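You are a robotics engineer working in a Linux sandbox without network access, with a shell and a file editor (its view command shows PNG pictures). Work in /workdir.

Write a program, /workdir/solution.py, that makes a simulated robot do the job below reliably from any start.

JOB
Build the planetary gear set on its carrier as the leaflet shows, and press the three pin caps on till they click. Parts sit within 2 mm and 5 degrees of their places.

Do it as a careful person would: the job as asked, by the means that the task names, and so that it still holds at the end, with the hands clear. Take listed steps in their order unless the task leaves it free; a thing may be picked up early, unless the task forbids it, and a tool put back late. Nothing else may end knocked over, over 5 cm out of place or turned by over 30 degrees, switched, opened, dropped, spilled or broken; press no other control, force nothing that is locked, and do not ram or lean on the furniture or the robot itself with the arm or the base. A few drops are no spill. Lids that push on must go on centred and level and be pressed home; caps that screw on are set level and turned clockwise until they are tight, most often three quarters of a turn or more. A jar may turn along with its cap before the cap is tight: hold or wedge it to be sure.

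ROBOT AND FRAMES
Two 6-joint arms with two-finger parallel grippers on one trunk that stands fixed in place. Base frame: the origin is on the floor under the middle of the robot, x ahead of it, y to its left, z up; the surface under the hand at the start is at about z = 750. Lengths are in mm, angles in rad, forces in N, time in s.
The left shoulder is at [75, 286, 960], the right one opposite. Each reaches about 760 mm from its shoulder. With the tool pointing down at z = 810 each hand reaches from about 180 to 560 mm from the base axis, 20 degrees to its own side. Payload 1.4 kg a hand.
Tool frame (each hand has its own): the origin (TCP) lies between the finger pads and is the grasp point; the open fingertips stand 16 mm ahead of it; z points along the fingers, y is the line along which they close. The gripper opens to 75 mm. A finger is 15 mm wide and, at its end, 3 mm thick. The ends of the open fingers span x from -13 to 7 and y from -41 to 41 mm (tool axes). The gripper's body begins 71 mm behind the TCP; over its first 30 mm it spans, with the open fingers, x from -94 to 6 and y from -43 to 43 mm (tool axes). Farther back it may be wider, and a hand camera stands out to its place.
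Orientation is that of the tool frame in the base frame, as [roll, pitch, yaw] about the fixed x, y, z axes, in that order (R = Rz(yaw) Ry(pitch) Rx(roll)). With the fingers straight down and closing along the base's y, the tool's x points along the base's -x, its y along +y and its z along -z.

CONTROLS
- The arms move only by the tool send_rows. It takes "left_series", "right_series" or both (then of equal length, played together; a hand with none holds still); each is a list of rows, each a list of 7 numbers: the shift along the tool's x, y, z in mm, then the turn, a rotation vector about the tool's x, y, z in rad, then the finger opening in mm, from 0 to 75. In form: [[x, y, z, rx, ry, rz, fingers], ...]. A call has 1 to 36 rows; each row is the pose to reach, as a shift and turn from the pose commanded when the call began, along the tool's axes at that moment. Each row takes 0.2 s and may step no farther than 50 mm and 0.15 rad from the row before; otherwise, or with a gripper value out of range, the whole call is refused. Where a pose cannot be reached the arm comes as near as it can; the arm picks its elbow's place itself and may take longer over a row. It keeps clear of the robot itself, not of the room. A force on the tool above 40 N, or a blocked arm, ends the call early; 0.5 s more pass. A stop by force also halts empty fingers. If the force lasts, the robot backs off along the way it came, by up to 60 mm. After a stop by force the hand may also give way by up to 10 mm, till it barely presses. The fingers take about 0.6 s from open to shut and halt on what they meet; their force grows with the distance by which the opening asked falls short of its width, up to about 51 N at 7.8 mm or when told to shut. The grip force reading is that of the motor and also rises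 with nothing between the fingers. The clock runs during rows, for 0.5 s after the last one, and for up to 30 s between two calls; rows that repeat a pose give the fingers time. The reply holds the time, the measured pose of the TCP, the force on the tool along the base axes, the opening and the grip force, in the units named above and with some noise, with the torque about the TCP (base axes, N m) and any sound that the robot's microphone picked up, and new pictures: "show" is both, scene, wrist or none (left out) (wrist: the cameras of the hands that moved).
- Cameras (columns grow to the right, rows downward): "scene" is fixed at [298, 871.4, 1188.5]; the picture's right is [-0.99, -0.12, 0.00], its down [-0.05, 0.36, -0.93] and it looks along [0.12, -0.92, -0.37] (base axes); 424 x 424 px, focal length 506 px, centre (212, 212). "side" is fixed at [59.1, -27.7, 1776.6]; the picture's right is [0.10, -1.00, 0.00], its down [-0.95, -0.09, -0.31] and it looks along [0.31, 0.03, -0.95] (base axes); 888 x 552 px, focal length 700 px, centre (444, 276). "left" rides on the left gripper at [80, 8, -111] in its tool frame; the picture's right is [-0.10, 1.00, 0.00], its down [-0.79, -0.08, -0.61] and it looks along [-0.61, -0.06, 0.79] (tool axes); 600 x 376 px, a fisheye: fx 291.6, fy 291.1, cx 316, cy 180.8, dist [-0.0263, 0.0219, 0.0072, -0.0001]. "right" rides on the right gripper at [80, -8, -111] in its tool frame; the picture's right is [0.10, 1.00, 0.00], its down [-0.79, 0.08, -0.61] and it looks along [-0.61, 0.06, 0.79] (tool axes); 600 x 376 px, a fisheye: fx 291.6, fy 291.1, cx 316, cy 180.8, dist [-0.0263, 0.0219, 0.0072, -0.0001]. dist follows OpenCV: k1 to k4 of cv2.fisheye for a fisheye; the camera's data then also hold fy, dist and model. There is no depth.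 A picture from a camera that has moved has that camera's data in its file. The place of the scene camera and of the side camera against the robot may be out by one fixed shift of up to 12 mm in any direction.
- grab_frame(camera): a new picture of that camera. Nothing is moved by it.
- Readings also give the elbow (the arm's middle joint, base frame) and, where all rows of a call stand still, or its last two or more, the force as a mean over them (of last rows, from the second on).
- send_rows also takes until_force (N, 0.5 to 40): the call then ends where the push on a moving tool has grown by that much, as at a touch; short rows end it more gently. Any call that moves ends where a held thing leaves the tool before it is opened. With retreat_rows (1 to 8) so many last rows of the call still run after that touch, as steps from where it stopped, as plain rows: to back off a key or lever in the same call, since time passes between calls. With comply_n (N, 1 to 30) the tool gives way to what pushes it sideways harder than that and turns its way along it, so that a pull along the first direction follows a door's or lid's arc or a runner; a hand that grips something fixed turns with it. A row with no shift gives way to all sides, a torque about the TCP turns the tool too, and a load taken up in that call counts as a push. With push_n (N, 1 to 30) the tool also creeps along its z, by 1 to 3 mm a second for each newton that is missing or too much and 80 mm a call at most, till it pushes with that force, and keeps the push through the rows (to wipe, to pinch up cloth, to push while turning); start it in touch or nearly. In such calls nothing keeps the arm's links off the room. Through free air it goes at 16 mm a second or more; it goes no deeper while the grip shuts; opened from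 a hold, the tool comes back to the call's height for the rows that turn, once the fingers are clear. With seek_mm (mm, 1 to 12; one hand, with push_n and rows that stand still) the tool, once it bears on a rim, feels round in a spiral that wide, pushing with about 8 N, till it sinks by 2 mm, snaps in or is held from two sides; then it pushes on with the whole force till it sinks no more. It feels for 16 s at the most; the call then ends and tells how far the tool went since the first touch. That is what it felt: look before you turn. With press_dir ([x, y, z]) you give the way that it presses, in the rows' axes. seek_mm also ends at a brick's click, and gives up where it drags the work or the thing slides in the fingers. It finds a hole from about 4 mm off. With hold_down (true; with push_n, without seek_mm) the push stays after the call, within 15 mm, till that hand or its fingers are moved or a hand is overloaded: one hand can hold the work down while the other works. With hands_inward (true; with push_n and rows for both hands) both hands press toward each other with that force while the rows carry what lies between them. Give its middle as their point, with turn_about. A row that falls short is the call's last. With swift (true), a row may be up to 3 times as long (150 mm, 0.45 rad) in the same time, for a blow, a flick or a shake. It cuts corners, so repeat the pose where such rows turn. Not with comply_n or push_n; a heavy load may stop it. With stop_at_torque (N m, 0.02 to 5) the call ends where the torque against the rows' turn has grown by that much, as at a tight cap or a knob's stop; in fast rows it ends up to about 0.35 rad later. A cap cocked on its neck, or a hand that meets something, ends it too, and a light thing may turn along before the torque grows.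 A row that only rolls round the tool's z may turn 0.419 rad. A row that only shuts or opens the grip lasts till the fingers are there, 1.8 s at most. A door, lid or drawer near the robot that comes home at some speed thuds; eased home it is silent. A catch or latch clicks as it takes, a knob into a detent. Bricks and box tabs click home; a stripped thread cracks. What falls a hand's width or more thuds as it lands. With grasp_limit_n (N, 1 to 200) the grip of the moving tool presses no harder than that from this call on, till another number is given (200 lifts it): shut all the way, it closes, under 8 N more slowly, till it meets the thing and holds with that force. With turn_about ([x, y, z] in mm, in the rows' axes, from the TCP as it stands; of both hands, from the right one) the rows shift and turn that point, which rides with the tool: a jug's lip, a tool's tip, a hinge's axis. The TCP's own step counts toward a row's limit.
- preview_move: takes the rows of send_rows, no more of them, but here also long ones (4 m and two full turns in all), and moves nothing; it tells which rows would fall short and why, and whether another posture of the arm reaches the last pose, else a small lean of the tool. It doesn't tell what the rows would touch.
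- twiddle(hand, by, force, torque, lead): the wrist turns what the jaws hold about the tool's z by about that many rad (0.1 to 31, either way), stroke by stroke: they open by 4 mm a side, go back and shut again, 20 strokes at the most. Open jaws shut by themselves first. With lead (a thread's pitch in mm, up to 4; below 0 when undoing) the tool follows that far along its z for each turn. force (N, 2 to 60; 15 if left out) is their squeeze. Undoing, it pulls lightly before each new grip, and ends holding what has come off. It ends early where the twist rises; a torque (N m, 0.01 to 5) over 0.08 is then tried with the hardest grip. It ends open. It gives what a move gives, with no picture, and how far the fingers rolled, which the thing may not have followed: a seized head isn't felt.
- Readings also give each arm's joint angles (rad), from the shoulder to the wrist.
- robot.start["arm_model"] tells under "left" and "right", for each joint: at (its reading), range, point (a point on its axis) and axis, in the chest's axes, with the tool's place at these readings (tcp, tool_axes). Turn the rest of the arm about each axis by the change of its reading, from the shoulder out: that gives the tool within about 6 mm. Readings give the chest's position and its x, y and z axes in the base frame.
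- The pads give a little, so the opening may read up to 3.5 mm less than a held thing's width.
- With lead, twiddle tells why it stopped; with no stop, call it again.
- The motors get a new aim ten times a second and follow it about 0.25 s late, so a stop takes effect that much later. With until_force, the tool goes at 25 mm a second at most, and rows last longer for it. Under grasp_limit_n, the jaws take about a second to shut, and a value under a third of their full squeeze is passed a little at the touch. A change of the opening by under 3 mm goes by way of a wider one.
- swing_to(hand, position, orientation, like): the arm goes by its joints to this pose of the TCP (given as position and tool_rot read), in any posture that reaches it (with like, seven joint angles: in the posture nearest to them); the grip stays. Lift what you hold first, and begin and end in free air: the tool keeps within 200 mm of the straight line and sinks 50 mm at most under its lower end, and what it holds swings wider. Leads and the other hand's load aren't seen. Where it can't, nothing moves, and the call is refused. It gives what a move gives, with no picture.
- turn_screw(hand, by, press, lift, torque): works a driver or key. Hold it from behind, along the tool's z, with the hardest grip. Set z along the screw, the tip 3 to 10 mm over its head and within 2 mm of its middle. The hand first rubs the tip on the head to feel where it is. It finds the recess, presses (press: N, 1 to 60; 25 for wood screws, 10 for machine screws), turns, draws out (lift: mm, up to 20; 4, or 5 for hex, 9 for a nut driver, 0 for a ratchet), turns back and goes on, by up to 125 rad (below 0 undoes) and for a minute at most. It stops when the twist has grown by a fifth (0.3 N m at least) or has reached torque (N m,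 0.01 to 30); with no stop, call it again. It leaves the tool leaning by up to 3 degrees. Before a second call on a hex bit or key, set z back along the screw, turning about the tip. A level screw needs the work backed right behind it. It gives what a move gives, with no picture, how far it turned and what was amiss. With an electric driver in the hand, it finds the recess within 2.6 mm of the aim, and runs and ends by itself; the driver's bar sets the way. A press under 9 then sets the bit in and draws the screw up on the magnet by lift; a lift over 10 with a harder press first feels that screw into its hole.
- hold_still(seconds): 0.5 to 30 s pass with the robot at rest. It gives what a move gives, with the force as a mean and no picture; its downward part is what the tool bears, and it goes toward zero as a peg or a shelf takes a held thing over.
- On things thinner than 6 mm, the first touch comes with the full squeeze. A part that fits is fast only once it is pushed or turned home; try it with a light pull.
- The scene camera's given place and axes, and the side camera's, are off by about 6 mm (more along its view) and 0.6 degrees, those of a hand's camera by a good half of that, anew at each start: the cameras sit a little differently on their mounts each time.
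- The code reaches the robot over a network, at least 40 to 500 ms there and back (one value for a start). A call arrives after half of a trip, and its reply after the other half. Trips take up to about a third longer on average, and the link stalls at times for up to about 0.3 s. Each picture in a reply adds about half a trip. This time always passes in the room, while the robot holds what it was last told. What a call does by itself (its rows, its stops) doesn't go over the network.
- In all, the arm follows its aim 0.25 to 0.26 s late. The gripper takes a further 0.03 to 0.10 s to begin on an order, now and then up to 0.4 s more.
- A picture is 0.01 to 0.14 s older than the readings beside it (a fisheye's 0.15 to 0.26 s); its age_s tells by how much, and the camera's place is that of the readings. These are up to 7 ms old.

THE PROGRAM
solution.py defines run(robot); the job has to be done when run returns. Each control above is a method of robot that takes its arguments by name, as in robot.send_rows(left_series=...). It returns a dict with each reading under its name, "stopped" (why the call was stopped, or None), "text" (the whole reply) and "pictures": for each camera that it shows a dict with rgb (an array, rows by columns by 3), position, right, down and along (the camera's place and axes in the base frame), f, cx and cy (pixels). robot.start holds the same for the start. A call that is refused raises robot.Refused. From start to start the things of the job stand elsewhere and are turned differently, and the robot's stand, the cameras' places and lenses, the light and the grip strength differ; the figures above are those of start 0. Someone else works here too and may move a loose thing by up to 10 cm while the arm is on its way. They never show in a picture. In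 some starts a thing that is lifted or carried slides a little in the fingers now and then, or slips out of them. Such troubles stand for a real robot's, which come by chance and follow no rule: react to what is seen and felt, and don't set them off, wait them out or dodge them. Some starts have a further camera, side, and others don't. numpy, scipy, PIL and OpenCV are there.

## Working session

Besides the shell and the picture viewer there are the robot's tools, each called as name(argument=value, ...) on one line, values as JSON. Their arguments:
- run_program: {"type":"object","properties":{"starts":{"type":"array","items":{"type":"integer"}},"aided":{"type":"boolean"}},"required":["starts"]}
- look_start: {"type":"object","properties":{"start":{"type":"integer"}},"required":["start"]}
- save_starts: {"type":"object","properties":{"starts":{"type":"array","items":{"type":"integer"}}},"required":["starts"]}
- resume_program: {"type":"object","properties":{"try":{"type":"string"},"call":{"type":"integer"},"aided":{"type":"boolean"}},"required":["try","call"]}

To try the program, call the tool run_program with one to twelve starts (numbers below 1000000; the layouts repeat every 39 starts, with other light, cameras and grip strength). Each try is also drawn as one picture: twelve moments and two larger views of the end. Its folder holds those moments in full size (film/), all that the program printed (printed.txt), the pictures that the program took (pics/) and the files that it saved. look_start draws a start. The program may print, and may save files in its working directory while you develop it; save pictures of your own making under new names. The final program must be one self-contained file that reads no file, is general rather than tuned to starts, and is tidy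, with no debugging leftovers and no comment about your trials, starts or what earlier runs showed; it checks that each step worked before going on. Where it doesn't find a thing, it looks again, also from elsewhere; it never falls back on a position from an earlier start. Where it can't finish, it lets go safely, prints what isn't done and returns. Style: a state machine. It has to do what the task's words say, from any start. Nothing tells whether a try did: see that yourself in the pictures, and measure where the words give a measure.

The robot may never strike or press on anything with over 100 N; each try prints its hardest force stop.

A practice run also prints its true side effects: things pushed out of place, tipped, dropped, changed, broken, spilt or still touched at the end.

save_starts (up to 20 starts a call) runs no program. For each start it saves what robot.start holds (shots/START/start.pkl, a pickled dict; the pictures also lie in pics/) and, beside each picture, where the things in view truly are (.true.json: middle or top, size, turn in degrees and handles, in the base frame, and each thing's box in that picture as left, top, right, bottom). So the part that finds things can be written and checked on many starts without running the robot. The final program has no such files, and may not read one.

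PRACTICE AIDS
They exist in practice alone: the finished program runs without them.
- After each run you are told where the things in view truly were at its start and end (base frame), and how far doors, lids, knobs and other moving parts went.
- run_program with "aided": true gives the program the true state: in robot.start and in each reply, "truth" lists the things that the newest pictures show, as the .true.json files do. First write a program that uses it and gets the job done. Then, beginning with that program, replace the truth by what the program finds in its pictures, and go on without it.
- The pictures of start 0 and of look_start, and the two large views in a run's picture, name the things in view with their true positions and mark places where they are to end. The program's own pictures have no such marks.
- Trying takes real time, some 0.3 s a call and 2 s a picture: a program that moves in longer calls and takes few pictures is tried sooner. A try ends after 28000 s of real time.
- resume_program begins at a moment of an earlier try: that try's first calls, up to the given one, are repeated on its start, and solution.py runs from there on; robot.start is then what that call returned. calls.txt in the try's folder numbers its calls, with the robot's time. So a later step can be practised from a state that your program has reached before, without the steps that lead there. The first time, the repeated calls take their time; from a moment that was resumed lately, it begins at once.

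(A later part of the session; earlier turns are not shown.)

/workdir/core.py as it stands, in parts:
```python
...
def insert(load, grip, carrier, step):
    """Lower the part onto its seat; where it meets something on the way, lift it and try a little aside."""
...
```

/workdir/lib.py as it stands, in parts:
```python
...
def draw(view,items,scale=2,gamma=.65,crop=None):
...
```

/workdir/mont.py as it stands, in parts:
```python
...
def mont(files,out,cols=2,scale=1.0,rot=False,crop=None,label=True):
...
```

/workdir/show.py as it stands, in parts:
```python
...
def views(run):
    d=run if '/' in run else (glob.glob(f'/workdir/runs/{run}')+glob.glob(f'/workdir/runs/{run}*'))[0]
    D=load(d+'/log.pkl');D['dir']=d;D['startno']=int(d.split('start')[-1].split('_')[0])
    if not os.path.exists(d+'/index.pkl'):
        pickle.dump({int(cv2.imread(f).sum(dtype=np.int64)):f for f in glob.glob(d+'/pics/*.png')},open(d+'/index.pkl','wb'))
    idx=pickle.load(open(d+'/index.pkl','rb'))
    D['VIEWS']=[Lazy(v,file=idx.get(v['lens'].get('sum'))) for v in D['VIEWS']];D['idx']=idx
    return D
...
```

run_program(starts=[40,41,42,48,49,51,52,54,56,60,65,69])

```text
start 40: the program crashed; ended at 37 s after 19 calls; force stops 0; side effects: none; picture: runs/015_start40/film.png
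truly, at the start (base frame, mm): pinion washer middle [380.0, 91.0, 751.0], turned -96.0 degrees; needle bearing middle [312.0, 65.0, 760.0], turned -35.0 degrees; planet pinion middle [611.0, 53.0, 760.0], turned -69.0 degrees; pinion washer middle [474.0, 32.0, 751.0], turned -108.0 degrees; needle bearing middle [356.0, 38.0, 760.0], turned 22.0 degrees; planet pinion middle [517.0, -25.0, 760.0], turned -141.0 degrees; pinion washer middle [371.0, -55.0, 751.0], turned -100.0 degrees; needle bearing middle [511.0, -137.0, 760.0], turned 100.0 degrees; planet pinion middle [351.0, 272.0, 760.0], turned -137.0 degrees; sun pinion middle [617.0, 186.0, 773.0], turned 122.0 degrees; ring gear middle [584.0, 464.0, 759.0], turned 71.0 degrees; carrier spider middle [377.0, 409.0, 758.0], turned -174.0 degrees; pin cap middle [373.0, 147.0, 755.0], turned 6.0 degrees; pin cap middle [440.0, 80.0, 755.0], turned -22.0 degrees; pin cap middle [301.0, -77.0, 755.0], turned -168.0 degrees; planet carrier middle [495.0, 165.0, 786.0], turned -90.0 degrees
truly, at the end (base frame, mm): pinion washer middle [380.0, 91.0, 751.0], turned -96.0 degrees; needle bearing middle [312.0, 65.0, 760.0], turned -35.0 degrees; planet pinion middle [611.0, 53.0, 760.0], turned -69.0 degrees; pinion washer middle [474.0, 32.0, 751.0], turned -108.0 degrees; needle bearing middle [356.0, 38.0, 760.0], turned 22.0 degrees; planet pinion middle [517.0, -25.0, 760.0], turned -141.0 degrees; pinion washer middle [371.0, -55.0, 751.0], turned -100.0 degrees; needle bearing middle [511.0, -137.0, 760.0], turned 100.0 degrees; planet pinion middle [351.0, 272.0, 760.0], turned -137.0 degrees; sun pinion middle [617.0, 186.0, 773.0], turned 122.0 degrees; ring gear middle [584.0, 464.0, 759.0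], turned 71.0 degrees; carrier spider middle [377.0, 409.0, 758.0], turned -174.0 degrees; pin cap middle [373.0, 147.0, 755.0], turned 6.0 degrees; pin cap middle [440.0, 80.0, 755.0], turned -22.0 degrees; pin cap middle [301.0, -77.0, 755.0], turned -168.0 degrees; planet carrier middle [495.0, 165.0, 786.0], turned -90.0 degrees
real 34
Traceback (most recent call last):
  File "solution.py", line 1532, in run
    job.calibrate()
    ~~~~~~~~~~~~~^^
  File "solution.py", line 1356, in calibrate
    self.carrier = calibrate_arm(self.use(arm), self.carrier)
                   ~~~~~~~~~~~~~^^^^^^^^^^^^^^^^^^^^^^^^^^^^^
  File "solution.py", line 1015, in calibrate_arm
    raise Setback("the carrier is not in sight")
<run_path>.Setback: the carrier is not in sight

start 41: the program ran to its end; ended at 229 s after 107 calls; force stops 0; side effects: none; picture: runs/015_start41/film.png
truly, at the start (base frame, mm): pinion washer middle [368.0, -79.0, 751.0], turned -80.0 degrees; needle bearing middle [242.0, 85.0, 760.0], turned 22.0 degrees; planet pinion middle [263.0, 141.0, 760.0], turned -129.0 degrees; pinion washer middle [244.0, -40.0, 751.0], turned -100.0 degrees; needle bearing middle [392.0, -33.0, 760.0], turned 60.0 degrees; planet pinion middle [227.0, -205.0, 760.0], turned 82.0 degrees; pinion washer middle [342.0, -145.0, 751.0], turned -91.0 degrees; needle bearing middle [381.0, -219.0, 760.0], turned -109.0 degrees; planet pinion middle [522.0, 52.0, 760.0], turned 84.0 degrees; sun pinion middle [516.0, 118.0, 773.0], turned -41.0 degrees; ring gear middle [446.0, 236.0, 759.0], turned 97.0 degrees; carrier spider middle [255.0, 313.0, 758.0], turned 146.0 degrees; pin cap middle [229.0, 22.0, 755.0], turned 37.0 degrees;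 pin cap middle [405.0, -174.0, 755.0], turned 25.0 degrees; pin cap middle [265.0, -120.0, 755.0], turned -172.0 degrees; planet carrier middle [395.0, 65.0, 786.0], turned -90.0 degrees
truly, at the end (base frame, mm): pinion washer middle [368.0, -79.0, 751.0], turned -80.0 degrees; needle bearing middle [242.0, 85.0, 760.0], turned 22.0 degrees; planet pinion middle [263.0, 141.0, 760.0], turned -129.0 degrees; pinion washer middle [244.0, -40.0, 751.0], turned -100.0 degrees; needle bearing middle [392.0, -33.0, 760.0], turned 60.0 degrees; planet pinion middle [227.0, -205.0, 760.0], turned 82.0 degrees; pinion washer middle [342.0, -145.0, 751.0], turned -91.0 degrees; needle bearing middle [381.0, -219.0, 760.0], turned -109.0 degrees; planet pinion middle [522.0, 52.0, 760.0], turned 84.0 degrees; sun pinion middle [516.0, 118.0, 773.0], turned -41.0 degrees; ring gear middle [446.0, 236.0, 759.0], turned 97.0 degrees; carrier spider middle [255.0, 313.0, 758.0], turned 146.0 degrees; pin cap middle [229.0, 22.0, 755.0], turned 37.0 degrees; pin cap middle [405.0, -174.0, 755.0], turned 25.0 degrees; pin cap middle [265.0, -120.0, 755.0], turned -172.0 degrees; yellow plug middle [305.0, -412.0, 758.0], turned 0.0 degrees
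real 291

start 42: the program crashed; ended at 121 s after 56 calls; force stops 0; side effects: none; picture: runs/015_start42/film.png
truly, at the start (base frame, mm): pinion washer middle [348.0, 1.0, 751.0], turned -83.0 degrees; needle bearing middle [262.0, 198.0, 760.0], turned 75.0 degrees; planet pinion middle [246.0, -102.0, 760.0], turned 61.0 degrees; pinion washer middle [313.0, -58.0, 751.0], turned -68.0 degrees; needle bearing middle [351.0, 127.0, 760.0], turned -10.0 degrees; planet pinion middle [515.0, -195.0, 760.0], turned 125.0 degrees; pinion washer middle [445.0, -141.0, 751.0], turned -57.0 degrees; needle bearing middle [270.0, -267.0, 760.0], turned 97.0 degrees; planet pinion middle [466.0, -55.0, 760.0], turned -37.0 degrees; sun pinion middle [313.0, 187.0, 773.0], turned -14.0 degrees; ring gear middle [501.0, 242.0, 759.0], turned -97.0 degrees; carrier spider middle [289.0, 295.0, 758.0], turned 116.0 degrees; pin cap middle [379.0, 179.0, 755.0], turned 160.0 degrees; pin cap middle [557.0, -59.0, 755.0], turned 15.0 degrees; pin cap middle [328.0, -105.0, 755.0], turned 22.0 degrees; red plug middle [310.0, -412.0, 758.0], turned 0.0 degrees
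truly, at the end (base frame, mm): pinion washer middle [348.0, 1.0, 751.0], turned -83.0 degrees; needle bearing middle [262.0, 198.0, 760.0], turned 75.0 degrees; planet pinion middle [246.0, -102.0, 760.0], turned 61.0 degrees; pinion washer middle [313.0, -58.0, 751.0], turned -68.0 degrees; needle bearing middle [351.0, 127.0, 760.0], turned -10.0 degrees; planet pinion middle [515.0, -195.0, 760.0], turned 125.0 degrees; pinion washer middle [445.0, -141.0, 751.0], turned -57.0 degrees; needle bearing middle [270.0, -267.0, 760.0], turned 97.0 degrees; planet pinion middle [466.0, -55.0, 760.0], turned -37.0 degrees; sun pinion middle [313.0, 187.0, 773.0], turned -14.0 degrees; ring gear middle [501.0, 242.0, 759.0], turned -97.0 degrees; carrier spider middle [289.0, 295.0, 758.0], turned 116.0 degrees; pin cap middle [379.0, 179.0, 755.0], turned 160.0 degrees; pin cap middle [557.0, -59.0, 755.0], turned 15.0 degrees; pin cap middle [328.0, -105.0, 755.0], turned 22.0 degrees; planet carrier middle [445.0, 65.0, 786.0], turned -90.0 degrees
real 177
Traceback (most recent call last):
  File "solution.py", line 1532, in run
    job.calibrate()
    ~~~~~~~~~~~~~^^
  File "solution.py", line 1356, in calibrate
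    self.carrier = calibrate_arm(self.use(arm), self.carrier)
                   ~~~~~~~~~~~~~^^^^^^^^^^^^^^^^^^^^^^^^^^^^^
  File "solution.py", line 1015, in calibrate_arm
    raise Setback("the carrier is not in sight")
<run_path>.Setback: the carrier is not in sight

start 48: the program crashed; ended at 153 s after 70 calls; force stops 0; side effects: none; picture: runs/015_start48/film.png
truly, at the start (base frame, mm): pinion washer middle [347.0, -11.0, 751.0], turned -115.0 degrees; needle bearing middle [455.0, -182.0, 760.0], turned 74.0 degrees; planet pinion middle [494.0, -91.0, 760.0], turned 112.0 degrees; pinion washer middle [443.0, -100.0, 751.0], turned -85.0 degrees; needle bearing middle [581.0, 182.0, 760.0], turned 135.0 degrees; planet pinion middle [351.0, -92.0, 760.0], turned -62.0 degrees; pinion washer middle [520.0, -158.0, 751.0], turned -104.0 degrees; needle bearing middle [398.0, -241.0, 760.0], turned 101.0 degrees; planet pinion middle [550.0, -31.0, 760.0], turned 76.0 degrees; sun pinion middle [347.0, 383.0, 773.0], turned 98.0 degrees; ring gear middle [501.0, 319.0, 759.0], turned 13.0 degrees; carrier spider middle [330.0, 131.0, 758.0], turned -117.0 degrees; pin cap middle [468.0, -24.0, 755.0], turned -113.0 degrees; pin cap middle [636.0, 110.0, 755.0], turned 146.0 degrees; pin cap middle [378.0, 40.0, 755.0], turned 52.0 degrees; planet carrier middle [495.0, 115.0, 786.0], turned -90.0 degrees
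truly, at the end (base frame, mm): pinion washer middle [347.0, -11.0, 751.0], turned -115.0 degrees; needle bearing middle [455.0, -182.0, 760.0], turned 74.0 degrees; planet pinion middle [494.0, -91.0, 760.0], turned 112.0 degrees; pinion washer middle [443.0, -100.0, 751.0], turned -85.0 degrees; needle bearing middle [581.0, 182.0, 760.0], turned 135.0 degrees; planet pinion middle [351.0, -92.0, 760.0], turned -62.0 degrees; pinion washer middle [520.0, -158.0, 751.0], turned -104.0 degrees; needle bearing middle [398.0, -241.0, 760.0], turned 101.0 degrees; planet pinion middle [550.0, -31.0, 760.0], turned 76.0 degrees; sun pinion middle [347.0, 383.0, 773.0], turned 98.0 degrees; ring gear middle [501.0, 319.0, 759.0], turned 13.0 degrees; carrier spider middle [330.0, 131.0, 758.0], turned -117.0 degrees; pin cap middle [468.0, -24.0, 755.0], turned -113.0 degrees; pin cap middle [636.0, 110.0, 755.0], turned 146.0 degrees; pin cap middle [378.0, 40.0, 755.0], turned 52.0 degrees; red plug middle [360.0, -362.0, 758.0], turned 0.0 degrees
real 209
Traceback (most recent call last):
  File "solution.py", line 1533, in run
    off=job.carrier.place-[c for c,k in th.items() if k is CARRIER][0][:2]
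                          ~~~~~~~~~~~~~~~~~~~~~~~~~~~~~~~~~~~~~~~~~^^^
IndexError: list index out of range

start 49: the program crashed; ended at 159 s after 70 calls; force stops 0; side effects: none; picture: runs/015_start49/film.png
truly, at the start (base frame, mm): pinion washer middle [477.0, -2.0, 751.0], turned -97.0 degrees; needle bearing middle [505.0, 301.0, 760.0], turned -79.0 degrees; planet pinion middle [247.0, -34.0, 760.0], turned 84.0 degrees; pinion washer middle [373.0, -15.0, 762.0], turned -91.0 degrees; needle bearing middle [280.0, -188.0, 760.0], turned 27.0 degrees; planet pinion middle [249.0, -130.0, 760.0], turned -160.0 degrees; pinion washer middle [508.0, -73.0, 751.0], turned -127.0 degrees; needle bearing middle [457.0, -53.0, 760.0], turned 178.0 degrees; planet pinion middle [524.0, 65.0, 760.0], turned -70.0 degrees; sun pinion middle [587.0, 164.0, 773.0], turned 157.0 degrees; ring gear middle [394.0, 400.0, 759.0], turned -4.0 degrees; carrier spider middle [263.0, 58.0, 758.0], turned 28.0 degrees; pin cap middle [580.0, 252.0, 755.0], turned -175.0 degrees; pin cap middle [300.0, 209.0, 755.0], turned -25.0 degrees; pin cap middle [457.0, -135.0, 755.0], turned -125.0 degrees; planet carrier middle [445.0, 165.0, 786.0], turned -90.0 degrees
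truly, at the end (base frame, mm): pinion washer middle [477.0, -2.0, 751.0], turned -97.0 degrees; needle bearing middle [505.0, 301.0, 760.0], turned -79.0 degrees; planet pinion middle [247.0, -34.0, 760.0], turned 84.0 degrees; pinion washer middle [373.0, -15.0, 762.0], turned -91.0 degrees; needle bearing middle [280.0, -188.0, 760.0], turned 27.0 degrees; planet pinion middle [249.0, -130.0, 760.0], turned -160.0 degrees; pinion washer middle [508.0, -73.0, 751.0], turned -127.0 degrees; needle bearing middle [457.0, -53.0, 760.0], turned 178.0 degrees; planet pinion middle [524.0, 65.0, 760.0], turned -70.0 degrees; sun pinion middle [587.0, 164.0, 773.0], turned 157.0 degrees; ring gear middle [394.0, 400.0, 759.0], turned -4.0 degrees; carrier spider middle [263.0, 58.0, 758.0], turned 28.0 degrees; pin cap middle [580.0, 252.0, 755.0], turned -175.0 degrees; pin cap middle [300.0, 209.0, 755.0], turned -25.0 degrees; pin cap middle [457.0, -135.0, 755.0], turned -125.0 degrees; red plug middle [310.0, -312.0, 758.0], turned 0.0 degrees
real 216
Traceback (most recent call last):
  File "solution.py", line 1533, in run
    off=job.carrier.place-[c for c,k in th.items() if k is CARRIER][0][:2]
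                          ~~~~~~~~~~~~~~~~~~~~~~~~~~~~~~~~~~~~~~~~~^^^
IndexError: list index out of range

start 51: the program crashed; ended at 94 s after 45 calls; force stops 0; side effects: none; picture: runs/015_start51/film.png
truly, at the start (base frame, mm): pinion washer middle [428.0, -91.0, 756.0], turned -90.0 degrees; needle bearing middle [477.0, -158.0, 760.0], turned -23.0 degrees; planet pinion middle [514.0, -106.0, 760.0], turned 28.0 degrees; pinion washer middle [519.0, -213.0, 751.0], turned -111.0 degrees; needle bearing middle [398.0, -40.0, 760.0], turned -52.0 degrees; planet pinion middle [312.0, -48.0, 760.0], turned -80.0 degrees; pinion washer middle [381.0, -227.0, 751.0], turned -105.0 degrees; needle bearing middle [321.0, -187.0, 760.0], turned 124.0 degrees; planet pinion middle [289.0, -136.0, 760.0], turned -173.0 degrees; sun pinion middle [342.0, 237.0, 773.0], turned 69.0 degrees; ring gear middle [550.0, 180.0, 759.0], turned -20.0 degrees; carrier spider middle [362.0, 107.0, 758.0], turned 149.0 degrees; pin cap middle [720.0, -206.0, 755.0], turned 33.0 degrees; pin cap middle [637.0, -167.0, 755.0], turned 15.0 degrees; pin cap middle [616.0, -246.0, 755.0], turned -11.0 degrees; red plug middle [360.0, -462.0, 758.0], turned 0.0 degrees
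truly, at the end (base frame, mm): pinion washer middle [428.0, -91.0, 756.0], turned -90.0 degrees; needle bearing middle [477.0, -158.0, 760.0], turned -23.0 degrees; planet pinion middle [514.0, -106.0, 760.0], turned 28.0 degrees; pinion washer middle [519.0, -213.0, 751.0], turned -111.0 degrees; needle bearing middle [398.0, -40.0, 760.0], turned -52.0 degrees; planet pinion middle [312.0, -48.0, 760.0], turned -80.0 degrees; pinion washer middle [381.0, -227.0, 751.0], turned -105.0 degrees; needle bearing middle [321.0, -187.0, 760.0], turned 124.0 degrees; planet pinion middle [289.0, -136.0, 760.0], turned -173.0 degrees; sun pinion middle [342.0, 237.0, 773.0], turned 69.0 degrees; ring gear middle [550.0, 180.0, 759.0], turned -20.0 degrees; carrier spider middle [362.0, 107.0, 758.0], turned 149.0 degrees; pin cap middle [720.0, -206.0, 755.0], turned 33.0 degrees; pin cap middle [637.0, -167.0, 755.0], turned 15.0 degrees; pin cap middle [616.0, -246.0, 755.0], turned -11.0 degrees; planet carrier middle [495.0, 15.0, 786.0], turned -90.0 degrees
real 139
Traceback (most recent call last):
  File "solution.py", line 1532, in run
    job.calibrate()
    ~~~~~~~~~~~~~^^
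  File "solution.py", line 1356, in calibrate
    self.carrier = calibrate_arm(self.use(arm), self.carrier)
                   ~~~~~~~~~~~~~^^^^^^^^^^^^^^^^^^^^^^^^^^^^^
  File "solution.py", line 999, in calibrate_arm
    arm.travel(pose, SAFE_HEIGHT + 30)
    ~~~~~~~~~~^^^^^^^^^^^^^^^^^^^^^^^^
  File "solution.py", line 876, in travel
    raise Setback("the way is out of reach")
<run_path>.Setback: the way is out of reach

start 52: the program ran to its end; ended at 232 s after 101 calls; force stops 0; side effects: none; picture: runs/015_start52/film.png
truly, at the start (base frame, mm): pinion washer middle [375.0, -158.0, 762.0], turned -100.0 degrees; needle bearing middle [323.0, 75.0, 760.0], turned -88.0 degrees; planet pinion middle [437.0, -355.0, 760.0], turned 79.0 degrees; pinion washer middle [440.0, -282.0, 751.0], turned -90.0 degrees; needle bearing middle [336.0, -121.0, 760.0], turned -2.0 degrees; planet pinion middle [253.0, -343.0, 760.0], turned -152.0 degrees; pinion washer middle [264.0, -213.0, 751.0], turned -128.0 degrees; needle bearing middle [499.0, -174.0, 760.0], turned -120.0 degrees; planet pinion middle [564.0, 32.0, 760.0], turned -60.0 degrees; sun pinion middle [267.0, 81.0, 773.0], turned 70.0 degrees; ring gear middle [465.0, 144.0, 759.0], turned 15.0 degrees; carrier spider middle [327.0, 247.0, 758.0], turned 104.0 degrees; pin cap middle [305.0, -256.0, 755.0], turned 57.0 degrees; pin cap middle [444.0, -156.0, 755.0], turned 62.0 degrees; pin cap middle [577.0, -146.0, 755.0], turned 62.0 degrees; planet carrier middle [445.0, -35.0, 786.0], turned -90.0 degrees
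truly, at the end (base frame, mm): pinion washer middle [375.0, -158.0, 762.0], turned -100.0 degrees; needle bearing middle [323.0, 75.0, 760.0], turned -88.0 degrees; planet pinion middle [437.0, -355.0, 760.0], turned 79.0 degrees; pinion washer middle [440.0, -282.0, 751.0], turned -90.0 degrees; needle bearing middle [336.0, -121.0, 760.0], turned -2.0 degrees; planet pinion middle [253.0, -343.0, 760.0], turned -152.0 degrees; pinion washer middle [264.0, -213.0, 751.0], turned -128.0 degrees; needle bearing middle [499.0, -174.0, 760.0], turned -120.0 degrees; planet pinion middle [564.0, 32.0, 760.0], turned -60.0 degrees; sun pinion middle [267.0, 81.0, 773.0], turned 70.0 degrees; ring gear middle [465.0, 144.0, 759.0], turned 15.0 degrees; carrier spider middle [327.0, 247.0, 758.0], turned 104.0 degrees; pin cap middle [305.0, -256.0, 755.0], turned 57.0 degrees; pin cap middle [444.0, -156.0, 755.0], turned 62.0 degrees; pin cap middle [577.0, -146.0, 755.0], turned 62.0 degrees; red plug middle [310.0, -512.0, 758.0], turned 0.0 degrees
real 285

start 54: the program crashed; ended at 127 s after 56 calls; force stops 0; side effects: none; picture: runs/015_start54/film.png
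truly, at the start (base frame, mm): pinion washer middle [405.0, -3.0, 751.0], turned -116.0 degrees; needle bearing middle [592.0, 85.0, 760.0], turned -171.0 degrees; planet pinion middle [551.0, -1.0, 760.0], turned 164.0 degrees; pinion washer middle [352.0, 40.0, 751.0], turned -121.0 degrees; needle bearing middle [264.0, -107.0, 760.0], turned 7.0 degrees; planet pinion middle [307.0, 99.0, 760.0], turned -170.0 degrees; pinion washer middle [416.0, -59.0, 751.0], turned -100.0 degrees; needle bearing middle [441.0, -103.0, 760.0], turned 134.0 degrees; planet pinion middle [255.0, 28.0, 760.0], turned -145.0 degrees; sun pinion middle [362.0, 219.0, 773.0], turned -144.0 degrees; ring gear middle [528.0, 340.0, 759.0], turned -20.0 degrees; carrier spider middle [299.0, 329.0, 758.0], turned 153.0 degrees; pin cap middle [234.0, 150.0, 755.0], turned -4.0 degrees; pin cap middle [322.0, -7.0, 755.0], turned -138.0 degrees; pin cap middle [617.0, -163.0, 755.0], turned 101.0 degrees; red plug middle [310.0, -362.0, 758.0], turned 0.0 degrees
truly, at the end (base frame, mm): pinion washer middle [405.0, -3.0, 751.0], turned -116.0 degrees; needle bearing middle [592.0, 85.0, 760.0], turned -171.0 degrees; planet pinion middle [551.0, -1.0, 760.0], turned 164.0 degrees; pinion washer middle [352.0, 40.0, 751.0], turned -121.0 degrees; needle bearing middle [264.0, -107.0, 760.0], turned 7.0 degrees; planet pinion middle [307.0, 99.0, 760.0], turned -170.0 degrees; pinion washer middle [416.0, -59.0, 751.0], turned -100.0 degrees; needle bearing middle [441.0, -103.0, 760.0], turned 134.0 degrees; planet pinion middle [255.0, 28.0, 760.0], turned -145.0 degrees; sun pinion middle [362.0, 219.0, 773.0], turned -144.0 degrees; ring gear middle [528.0, 340.0, 759.0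], turned -20.0 degrees; carrier spider middle [299.0, 329.0, 758.0], turned 153.0 degrees; pin cap middle [234.0, 150.0, 755.0], turned -4.0 degrees; pin cap middle [322.0, -7.0, 755.0], turned -138.0 degrees; pin cap middle [617.0, -163.0, 755.0], turned 101.0 degrees; planet carrier middle [445.0, 115.0, 786.0], turned -90.0 degrees
real 168
Traceback (most recent call last):
  File "solution.py", line 1532, in run
    job.calibrate()
    ~~~~~~~~~~~~~^^
  File "solution.py", line 1356, in calibrate
    self.carrier = calibrate_arm(self.use(arm), self.carrier)
                   ~~~~~~~~~~~~~^^^^^^^^^^^^^^^^^^^^^^^^^^^^^
  File "solution.py", line 1015, in calibrate_arm
    raise Setback("the carrier is not in sight")
<run_path>.Setback: the carrier is not in sight

start 56: the program crashed; ended at 108 s after 48 calls; force stops 0; side effects: none; picture: runs/015_start56/film.png
truly, at the start (base frame, mm): pinion washer middle [510.0, -165.0, 751.0], turned -128.0 degrees; needle bearing middle [428.0, -208.0, 760.0], turned 62.0 degrees; planet pinion middle [574.0, 8.0, 760.0], turned -87.0 degrees; pinion washer middle [506.0, -82.0, 751.0], turned -110.0 degrees; needle bearing middle [333.0, -225.0, 760.0], turned 167.0 degrees; planet pinion middle [291.0, -23.0, 760.0], turned -82.0 degrees; pinion washer middle [456.0, -136.0, 751.0], turned -52.0 degrees; needle bearing middle [419.0, -384.0, 760.0], turned 15.0 degrees; planet pinion middle [541.0, -223.0, 760.0], turned 23.0 degrees; sun pinion middle [290.0, -82.0, 773.0], turned -157.0 degrees; ring gear middle [315.0, 161.0, 759.0], turned 104.0 degrees; carrier spider middle [326.0, 304.0, 758.0], turned 78.0 degrees; pin cap middle [258.0, -160.0, 755.0], turned 129.0 degrees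; pin cap middle [381.0, -327.0, 755.0], turned -142.0 degrees; pin cap middle [443.0, -249.0, 755.0], turned -108.0 degrees; planet carrier middle [445.0, 15.0, 786.0], turned -90.0 degrees
truly, at the end (base frame, mm): pinion washer middle [510.0, -165.0, 751.0], turned -128.0 degrees; needle bearing middle [428.0, -208.0, 760.0], turned 62.0 degrees; planet pinion middle [574.0, 8.0, 760.0], turned -87.0 degrees; pinion washer middle [506.0, -82.0, 751.0], turned -110.0 degrees; needle bearing middle [333.0, -225.0, 760.0], turned 167.0 degrees; planet pinion middle [291.0, -23.0, 760.0], turned -82.0 degrees; pinion washer middle [456.0, -136.0, 751.0], turned -52.0 degrees; needle bearing middle [419.0, -384.0, 760.0], turned 15.0 degrees; planet pinion middle [541.0, -223.0, 760.0], turned 23.0 degrees; sun pinion middle [290.0, -82.0, 773.0], turned -157.0 degrees; ring gear middle [315.0, 161.0, 759.0], turned 104.0 degrees; carrier spider middle [326.0, 304.0, 758.0], turned 78.0 degrees; pin cap middle [258.0, -160.0, 755.0], turned 129.0 degrees; pin cap middle [381.0, -327.0, 755.0], turned -142.0 degrees; pin cap middle [443.0, -249.0, 755.0], turned -108.0 degrees; planet carrier middle [445.0, 15.0, 786.0], turned -90.0 degrees
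real 146
Traceback (most recent call last):
  File "solution.py", line 1532, in run
    job.calibrate()
    ~~~~~~~~~~~~~^^
  File "solution.py", line 1356, in calibrate
    self.carrier = calibrate_arm(self.use(arm), self.carrier)
                   ~~~~~~~~~~~~~^^^^^^^^^^^^^^^^^^^^^^^^^^^^^
  File "solution.py", line 999, in calibrate_arm
    arm.travel(pose, SAFE_HEIGHT + 30)
    ~~~~~~~~~~^^^^^^^^^^^^^^^^^^^^^^^^
  File "solution.py", line 876, in travel
    raise Setback("the way is out of reach")
<run_path>.Setback: the way is out of reach

start 60: the program crashed; ended at 0 s after 1 calls; force stops 0; side effects: none; picture: runs/015_start60/film.png
truly, at the start (base frame, mm): pinion washer middle [459.0, -131.0, 751.0], turned -94.0 degrees; needle bearing middle [311.0, -323.0, 760.0], turned 139.0 degrees; planet pinion middle [455.0, -329.0, 760.0], turned -9.0 degrees; pinion washer middle [382.0, -107.0, 760.0], turned -96.0 degrees; needle bearing middle [519.0, -90.0, 760.0], turned -57.0 degrees; planet pinion middle [347.0, 113.0, 760.0], turned 61.0 degrees; pinion washer middle [282.0, -131.0, 751.0], turned -58.0 degrees; needle bearing middle [472.0, -173.0, 760.0], turned 4.0 degrees; planet pinion middle [624.0, -247.0, 760.0], turned 87.0 degrees; sun pinion middle [282.0, -45.0, 773.0], turned 37.0 degrees; ring gear middle [438.0, 237.0, 759.0], turned 97.0 degrees; carrier spider middle [284.0, 235.0, 758.0], turned 69.0 degrees; pin cap middle [568.0, -146.0, 755.0], turned -19.0 degrees; pin cap middle [490.0, -239.0, 755.0], turned -85.0 degrees; pin cap middle [430.0, -244.0, 755.0], turned -115.0 degrees; planet carrier middle [445.0, 15.0, 786.0], turned -90.0 degrees
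truly, at the end (base frame, mm): pinion washer middle [459.0, -131.0, 751.0], turned -94.0 degrees; needle bearing middle [311.0, -323.0, 760.0], turned 139.0 degrees; planet pinion middle [455.0, -329.0, 760.0], turned -9.0 degrees; pinion washer middle [382.0, -107.0, 760.0], turned -96.0 degrees; needle bearing middle [519.0, -90.0, 760.0], turned -57.0 degrees; planet pinion middle [347.0, 113.0, 760.0], turned 61.0 degrees; pinion washer middle [282.0, -131.0, 751.0], turned -58.0 degrees; needle bearing middle [472.0, -173.0, 760.0], turned 4.0 degrees; planet pinion middle [624.0, -247.0, 760.0], turned 87.0 degrees; sun pinion middle [282.0, -45.0, 773.0], turned 37.0 degrees; ring gear middle [438.0, 237.0, 759.0], turned 97.0 degrees; carrier spider middle [284.0, 235.0, 758.0], turned 69.0 degrees; pin cap middle [568.0, -146.0, 755.0], turned -19.0 degrees; pin cap middle [490.0, -239.0, 755.0], turned -85.0 degrees; pin cap middle [430.0, -244.0, 755.0], turned -115.0 degrees; planet carrier middle [445.0, 15.0, 786.0], turned -90.0 degrees
real 0
Traceback (most recent call last):
  File "solution.py", line 1532, in run
    job.calibrate()
    ~~~~~~~~~~~~~^^
  File "solution.py", line 1356, in calibrate
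    self.carrier = calibrate_arm(self.use(arm), self.carrier)
                                 ~~~~~~~~^^^^^
  File "solution.py", line 1339, in use
    self.park(other)
    ~~~~~~~~~^^^^^^^
  File "solution.py", line 1332, in park
    arm.travel(frame(tool_axes(side * 30 * DEG, 10 * DEG), [280, side * 420, 1000]), SAFE_HEIGHT)
    ~~~~~~~~~~^^^^^^^^^^^^^^^^^^^^^^^^^^^^^^^^^^^^^^^^^^^^^^^^^^^^^^^^^^^^^^^^^^^^^^^^^^^^^^^^^^^
  File "solution.py", line 890, in travel
    reply = self.send(aims or [self.aim])
  File "solution.py", line 805, in send
    reply = self.robot.send_rows(**{self.hand + "_series": [[*map(float, move), float(self.order)] for move in moves]},
  File "solution.py", line 1482, in call
    o = f(**kw); s.n += 1
Refused: 75.1 is not a number from 0 to 75

start 65: the program ran to its end; ended at 219 s after 101 calls; force stops 0; side effects: none; picture: runs/015_start65/film.png
truly, at the start (base frame, mm): pinion washer middle [318.0, -40.0, 751.0], turned -100.0 degrees; needle bearing middle [517.0, -53.0, 760.0], turned 140.0 degrees; planet pinion middle [551.0, 32.0, 760.0], turned -89.0 degrees; pinion washer middle [259.0, -60.0, 751.0], turned -66.0 degrees; needle bearing middle [330.0, 150.0, 760.0], turned 170.0 degrees; planet pinion middle [436.0, -12.0, 760.0], turned -96.0 degrees; pinion washer middle [374.0, -176.0, 753.0], turned -61.0 degrees; needle bearing middle [462.0, -70.0, 760.0], turned -51.0 degrees; planet pinion middle [312.0, -175.0, 760.0], turned 164.0 degrees; sun pinion middle [264.0, 167.0, 773.0], turned 13.0 degrees; ring gear middle [458.0, 307.0, 759.0], turned -87.0 degrees; carrier spider middle [313.0, 352.0, 758.0], turned 121.0 degrees; pin cap middle [312.0, -83.0, 755.0], turned 44.0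 degrees; pin cap middle [271.0, 113.0, 755.0], turned 48.0 degrees; pin cap middle [715.0, -92.0, 755.0], turned -28.0 degrees; planet carrier middle [445.0, 115.0, 786.0], turned -90.0 degrees
truly, at the end (base frame, mm): pinion washer middle [318.0, -40.0, 751.0], turned -100.0 degrees; needle bearing middle [517.0, -53.0, 760.0], turned 140.0 degrees; planet pinion middle [551.0, 32.0, 760.0], turned -89.0 degrees; pinion washer middle [259.0, -60.0, 751.0], turned -66.0 degrees; needle bearing middle [330.0, 150.0, 760.0], turned 170.0 degrees; planet pinion middle [436.0, -12.0, 760.0], turned -96.0 degrees; pinion washer middle [374.0, -176.0, 753.0], turned -61.0 degrees; needle bearing middle [462.0, -70.0, 760.0], turned -51.0 degrees; planet pinion middle [312.0, -175.0, 760.0], turned 164.0 degrees; sun pinion middle [264.0, 167.0, 773.0], turned 13.0 degrees; ring gear middle [458.0, 307.0, 759.0], turned -87.0 degrees; carrier spider middle [313.0, 352.0, 758.0], turned 121.0 degrees; pin cap middle [312.0, -83.0, 755.0], turned 44.0 degrees; pin cap middle [271.0, 113.0, 755.0], turned 48.0 degrees; pin cap middle [715.0, -92.0, 755.0], turned -28.0 degrees; red plug middle [310.0, -362.0, 758.0], turned 0.0 degrees
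real 271

start 69: the program crashed; ended at 116 s after 45 calls; force stops 0; side effects: none; picture: runs/015_start69/film.png
truly, at the start (base frame, mm): pinion washer middle [377.0, -73.0, 751.0], turned -75.0 degrees; needle bearing middle [546.0, -169.0, 760.0], turned -78.0 degrees; planet pinion middle [576.0, -81.0, 760.0], turned 168.0 degrees; pinion washer middle [424.0, -97.0, 762.0], turned -94.0 degrees; needle bearing middle [300.0, 15.0, 760.0], turned 61.0 degrees; planet pinion middle [368.0, -281.0, 760.0], turned -33.0 degrees; pinion washer middle [457.0, -215.0, 751.0], turned -91.0 degrees; needle bearing middle [328.0, -74.0, 760.0], turned 37.0 degrees; planet pinion middle [370.0, 41.0, 760.0], turned 149.0 degrees; sun pinion middle [392.0, 290.0, 773.0], turned -35.0 degrees; ring gear middle [567.0, 245.0, 759.0], turned -67.0 degrees; carrier spider middle [374.0, 200.0, 758.0], turned -12.0 degrees; pin cap middle [329.0, -140.0, 755.0], turned 98.0 degrees; pin cap middle [503.0, -99.0, 755.0], turned 32.0 degrees; pin cap middle [580.0, -140.0, 755.0], turned 93.0 degrees; planet carrier middle [495.0, 65.0, 786.0], turned -90.0 degrees
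truly, at the end (base frame, mm): pinion washer middle [377.0, -73.0, 751.0], turned -75.0 degrees; needle bearing middle [546.0, -169.0, 760.0], turned -78.0 degrees; planet pinion middle [576.0, -81.0, 760.0], turned 168.0 degrees; pinion washer middle [424.0, -97.0, 762.0], turned -94.0 degrees; needle bearing middle [300.0, 15.0, 760.0], turned 61.0 degrees; planet pinion middle [368.0, -281.0, 760.0], turned -33.0 degrees; pinion washer middle [457.0, -215.0, 751.0], turned -91.0 degrees; needle bearing middle [328.0, -74.0, 760.0], turned 37.0 degrees; planet pinion middle [370.0, 41.0, 760.0], turned 149.0 degrees; sun pinion middle [392.0, 290.0, 773.0], turned -35.0 degrees; ring gear middle [567.0, 245.0, 759.0], turned -67.0 degrees; carrier spider middle [374.0, 200.0, 758.0], turned -12.0 degrees; pin cap middle [329.0, -140.0, 755.0], turned 98.0 degrees; pin cap middle [503.0, -99.0, 755.0], turned 32.0 degrees; pin cap middle [580.0, -140.0, 755.0], turned 93.0 degrees; planet carrier middle [495.0, 65.0, 786.0], turned -90.0 degrees
real 147
Traceback (most recent call last):
  File "solution.py", line 1532, in run
    job.calibrate()
    ~~~~~~~~~~~~~^^
  File "solution.py", line 1356, in calibrate
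    self.carrier = calibrate_arm(self.use(arm), self.carrier)
                   ~~~~~~~~~~~~~^^^^^^^^^^^^^^^^^^^^^^^^^^^^^
  File "solution.py", line 999, in calibrate_arm
    arm.travel(pose, SAFE_HEIGHT + 30)
    ~~~~~~~~~~^^^^^^^^^^^^^^^^^^^^^^^^
  File "solution.py", line 876, in travel
    raise Setback("the way is out of reach")
<run_path>.Setback: the way is out of reach
```

```bash
cd /workdir; for s in 40 42 54 51 56 69; do echo == $s; grep -E "calib|mount|reach" runs/015_start$s/notes.txt | cut -c1-150; done; ls -l --time-style=full-iso runs/015*/log.pkl | awk '{print $7,$9}' | sort
```

```text
== 40
3 calib left 0 [] 0.35526315789473684
5 calib left 1 [] 0.32894736842105265
7 calib left 2 [] 0.4868421052631579
9 calib left 3 [] 0.7105263157894737
11 calib left 4 [] 0.6578947368421053
13 calib left 5 [] 0.618421052631579
15 calib left 6 [] 0.6842105263157895
17 calib left 7 [] 0.5789473684210527
19 calib left 8 [] 0.6578947368421053
== 42
3 calib left 0 [(array([446.57,  61.13, 785.65]), 0.6487119437939111)] 0.5789473684210527
5 calib left 1 [(array([444.37,  58.95, 780.26]), 0.5563063063063063)] 0.6052631578947368
7 calib left 2 [(array([446.4 ,  56.75, 779.4 ]), 0.5691609977324263)] 0.3815789473684211
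9 calib left 3 [(array([445.13,  57.83, 780.17]), 0.58675799086758)] 0.40789473684210525
11 calib left 4 [(array([443.12,  55.84, 780.11]), 0.6378896882494005)] 0.3157894736842105
13 calib left 5 [(array([445.16,  57.65, 778.82]), 0.6533018867924528)] 0.6973684210526315
13 mount left [ 0.6  -1.71 -5.7 ] [0.08 0.02 0.15] 3
40 calib right 0 [] 0.4342105263157895
42 calib right 1 [] 0.39473684210526316
44 calib right 2 [] 0.34210526315789475
46 calib right 3 [] 0.42105263157894735
48 calib right 4 [] 0.40789473684210525
50 calib right 5 [] 0.42105263157894735
52 calib right 6 [] 0.5526315789473685
54 calib right 7 [] 0.3684210526315789
56 calib right 8 [] 0.47368421052631576
== 54
3 calib left 0 [(array([428.93, 120.53, 780.33]), 0.6961451247165533)] 0.42105263157894735
5 calib left 1 [(array([448.27, 126.14, 780.43]), 0.6928251121076233)] 0.42105263157894735
7 calib left 2 [(array([448.69, 123.07, 780.26]), 0.6303854875283447)] 0.4605263157894737
9 calib left 3 [(array([452.04, 125.36, 780.17]), 0.6788154897494305)] 0.3684210526315789
11 calib left 4 [(array([448.79, 123.31, 780.14]), 0.6722488038277512)] 0.4342105263157895
13 calib left 5 [(array([451.62, 126.16, 779.49]), 0.6763285024154589)] 0.40789473684210525
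40 calib right 0 [] 0.618421052631579
42 calib right 1 [] 0.5657894736842105
44 calib right 2 [] 0.5526315789473685
46 calib right 3 [] 0.5657894736842105
48 calib right 4 [] 0.4605263157894737
50 calib right 5 [] 0.4473684210526316
52 calib right 6 [] 0.631578947368421
54 calib right 7 [] 0.5921052631578947
56 calib right 8 [] 0.6447368421052632
== 51
3 calib left 0 [(array([506.48,   2.4 , 789.87]), 0.6372093023255814)] 0.7105263157894737
5 calib left 1 [(array([490.86,   7.69, 780.16]), 0.8041958041958042)] 0.7763157894736842
7 calib left 2 [(array([485.44,   7.6 , 781.59]), 0.7350230414746544)] 0.75
9 calib left 3 [(array([488.06,   5.86, 780.06]), 0.7139588100686499)] 0.7368421052631579
11 calib left 4 [(array([485.29,   6.34, 781.23]), 0.7530266343825666)] 0.7236842105263158
13 calib left 5 [(array([485.42,   5.17, 779.99]), 0.7699530516431925)] 0.7368421052631579
13 mount left [-1.97  1.36 -2.94] [0.02 0.02 0.14] 6
40 calib right 0 [(array([505.53,  22.29, 784.83]), 0.6832579185520362)] 0.5263157894736842
42 calib right 1 [(array([484.94,  12.53, 780.25]), 0.6666666666666666)] 0.5394736842105263
44 calib right 2 [(array([486.9 ,  12.08, 782.35]), 0.653012048192771)] 0.5526315789473685
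== 56
3 calib left 0 [] 0.6578947368421053
5 calib left 1 [] 0.7763157894736842
7 calib left 2 [(array([440.97,  -3.84, 783.57]), 0.6485260770975056)] 0.7894736842105263
9 calib left 3 [(array([437.98,  18.25, 780.52]), 0.5886363636363636)] 0.7631578947368421
11 calib left 4 [(array([437.68,  19.93, 780.14]), 0.7055961070559611)] 0.8421052631578947
13 calib left 5 [(array([439.77,  21.16, 779.97]), 0.7159353348729792)] 0.7236842105263158
15 calib left 6 [(array([439.57,  19.55, 779.72]), 0.6326530612244898)] 0.8157894736842105
17 calib left 7 [(array([439.37,  20.2 , 779.93]), 0.6507936507936508)] 0.6578947368421053
17 mount left [-1.2  -0.63 -5.07] [0.04 0.03 0.12] 8
44 calib right 0 [] 0.5921052631578947
46 calib right 1 [(array([443.29,  44.73, 783.6 ]), 0.45351473922902497)] 0.6052631578947368
48 calib right 2 [(array([445.41,  27.08, 780.1 ]), 0.5926773455377574)] 0.3815789473684211
== 69
3 calib left 0 [(array([492.07,  56.27, 778.51]), 0.6243654822335025)] 0.6447368421052632
5 calib left 1 [(array([492.73,  69.34, 779.87]), 0.6727688787185355)] 0.6842105263157895
7 calib left 2 [(array([494.75,  68.38, 780.14]), 0.5873015873015873)] 0.6842105263157895
9 calib left 3 [(array([494.05,  66.8 , 780.2 ]), 0.5603644646924829)] 0.6842105263157895
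11 calib left 4 [(array([496.05,  64.83, 780.09]), 0.642512077294686)] 0.7368421052631579
13 calib left 5 [(array([494.25,  68.58, 778.53]), 0.6404761904761904)] 0.8157894736842105
13 mount left [ 0.3  -0.62  2.47] [0.08 0.03 0.22] 6
40 calib right 0 [(array([496.92,  80.15, 786.25]), 0.6032110091743119)] 0.618421052631579
42 calib right 1 [(array([488.98,  65.06, 781.54]), 0.6751152073732719)] 0.5657894736842105
44 calib right 2 [(array([493.04,  66.62, 781.1 ]), 0.585956416464891)] 0.5394736842105263
19:25:36.655776712 runs/015_start60/log.pkl
19:25:41.675869397 runs/015_start40/log.pkl
19:27:56.831875858 runs/015_start54/log.pkl
19:27:57.087875870 runs/015_start51/log.pkl
19:28:27.651877331 runs/015_start56/log.pkl
19:28:30.791877481 runs/015_start69/log.pkl
19:28:39.331877890 runs/015_start42/log.pkl
19:29:12.927879496 runs/015_start49/log.pkl
19:29:34.435880524 runs/015_start48/log.pkl
19:29:52.023881365 runs/015_start52/log.pkl
19:30:01.083881798 runs/015_start41/log.pkl
19:30:39.619883640 runs/015_start65/log.pkl
```

```bash
cd /workdir && cat mont.py; python3 - <<'E'
import sys;sys.path.insert(0,'/workdir')
from show import *
ims=[]
for s,ks in ((40,(0,1,4)),(42,(-1,-3,-5)),(54,(-1,-3,-5))):
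    V=[v for v in views('015_start%d'%s)['VIEWS'] if v['tag']=='calib']
    for k in ks: ims.append(draw(V[k]['view'],V[k]['items'],1,crop=(30,0,570,270)))
mont(ims,'v/a.png',cols=3)
E
```

```text
import cv2,numpy as np,sys
def mont(files,out,cols=2,scale=1.0,rot=False,crop=None,label=True):
    im=[]
    for f in files:
        i=cv2.imread(f) if isinstance(f,str) else f
        if crop: i=i[crop[1]:crop[3],crop[0]:crop[2]]
        if rot: i=i[::-1,::-1]
        i=cv2.resize(np.ascontiguousarray(i),None,fx=scale,fy=scale,interpolation=cv2.INTER_CUBIC if scale>=1 else cv2.INTER_AREA)
        if label and isinstance(f,str): cv2.putText(i,f.split('/')[-1][:-4],(3,14),0,0.5,(0,255,255),1)
        im.append(i)
    h=max(i.shape[0] for i in im);w=max(i.shape[1] for i in im)
    im=[cv2.copyMakeBorder(i,0,h-i.shape[0],0,w-i.shape[1],0) for i in im]
    while len(im)%cols: im.append(np.zeros_like(im[0]))
    cv2.imwrite(out,np.vstack([np.hstack(im[i:i+cols]) for i in range(0,len(im),cols)]))
```

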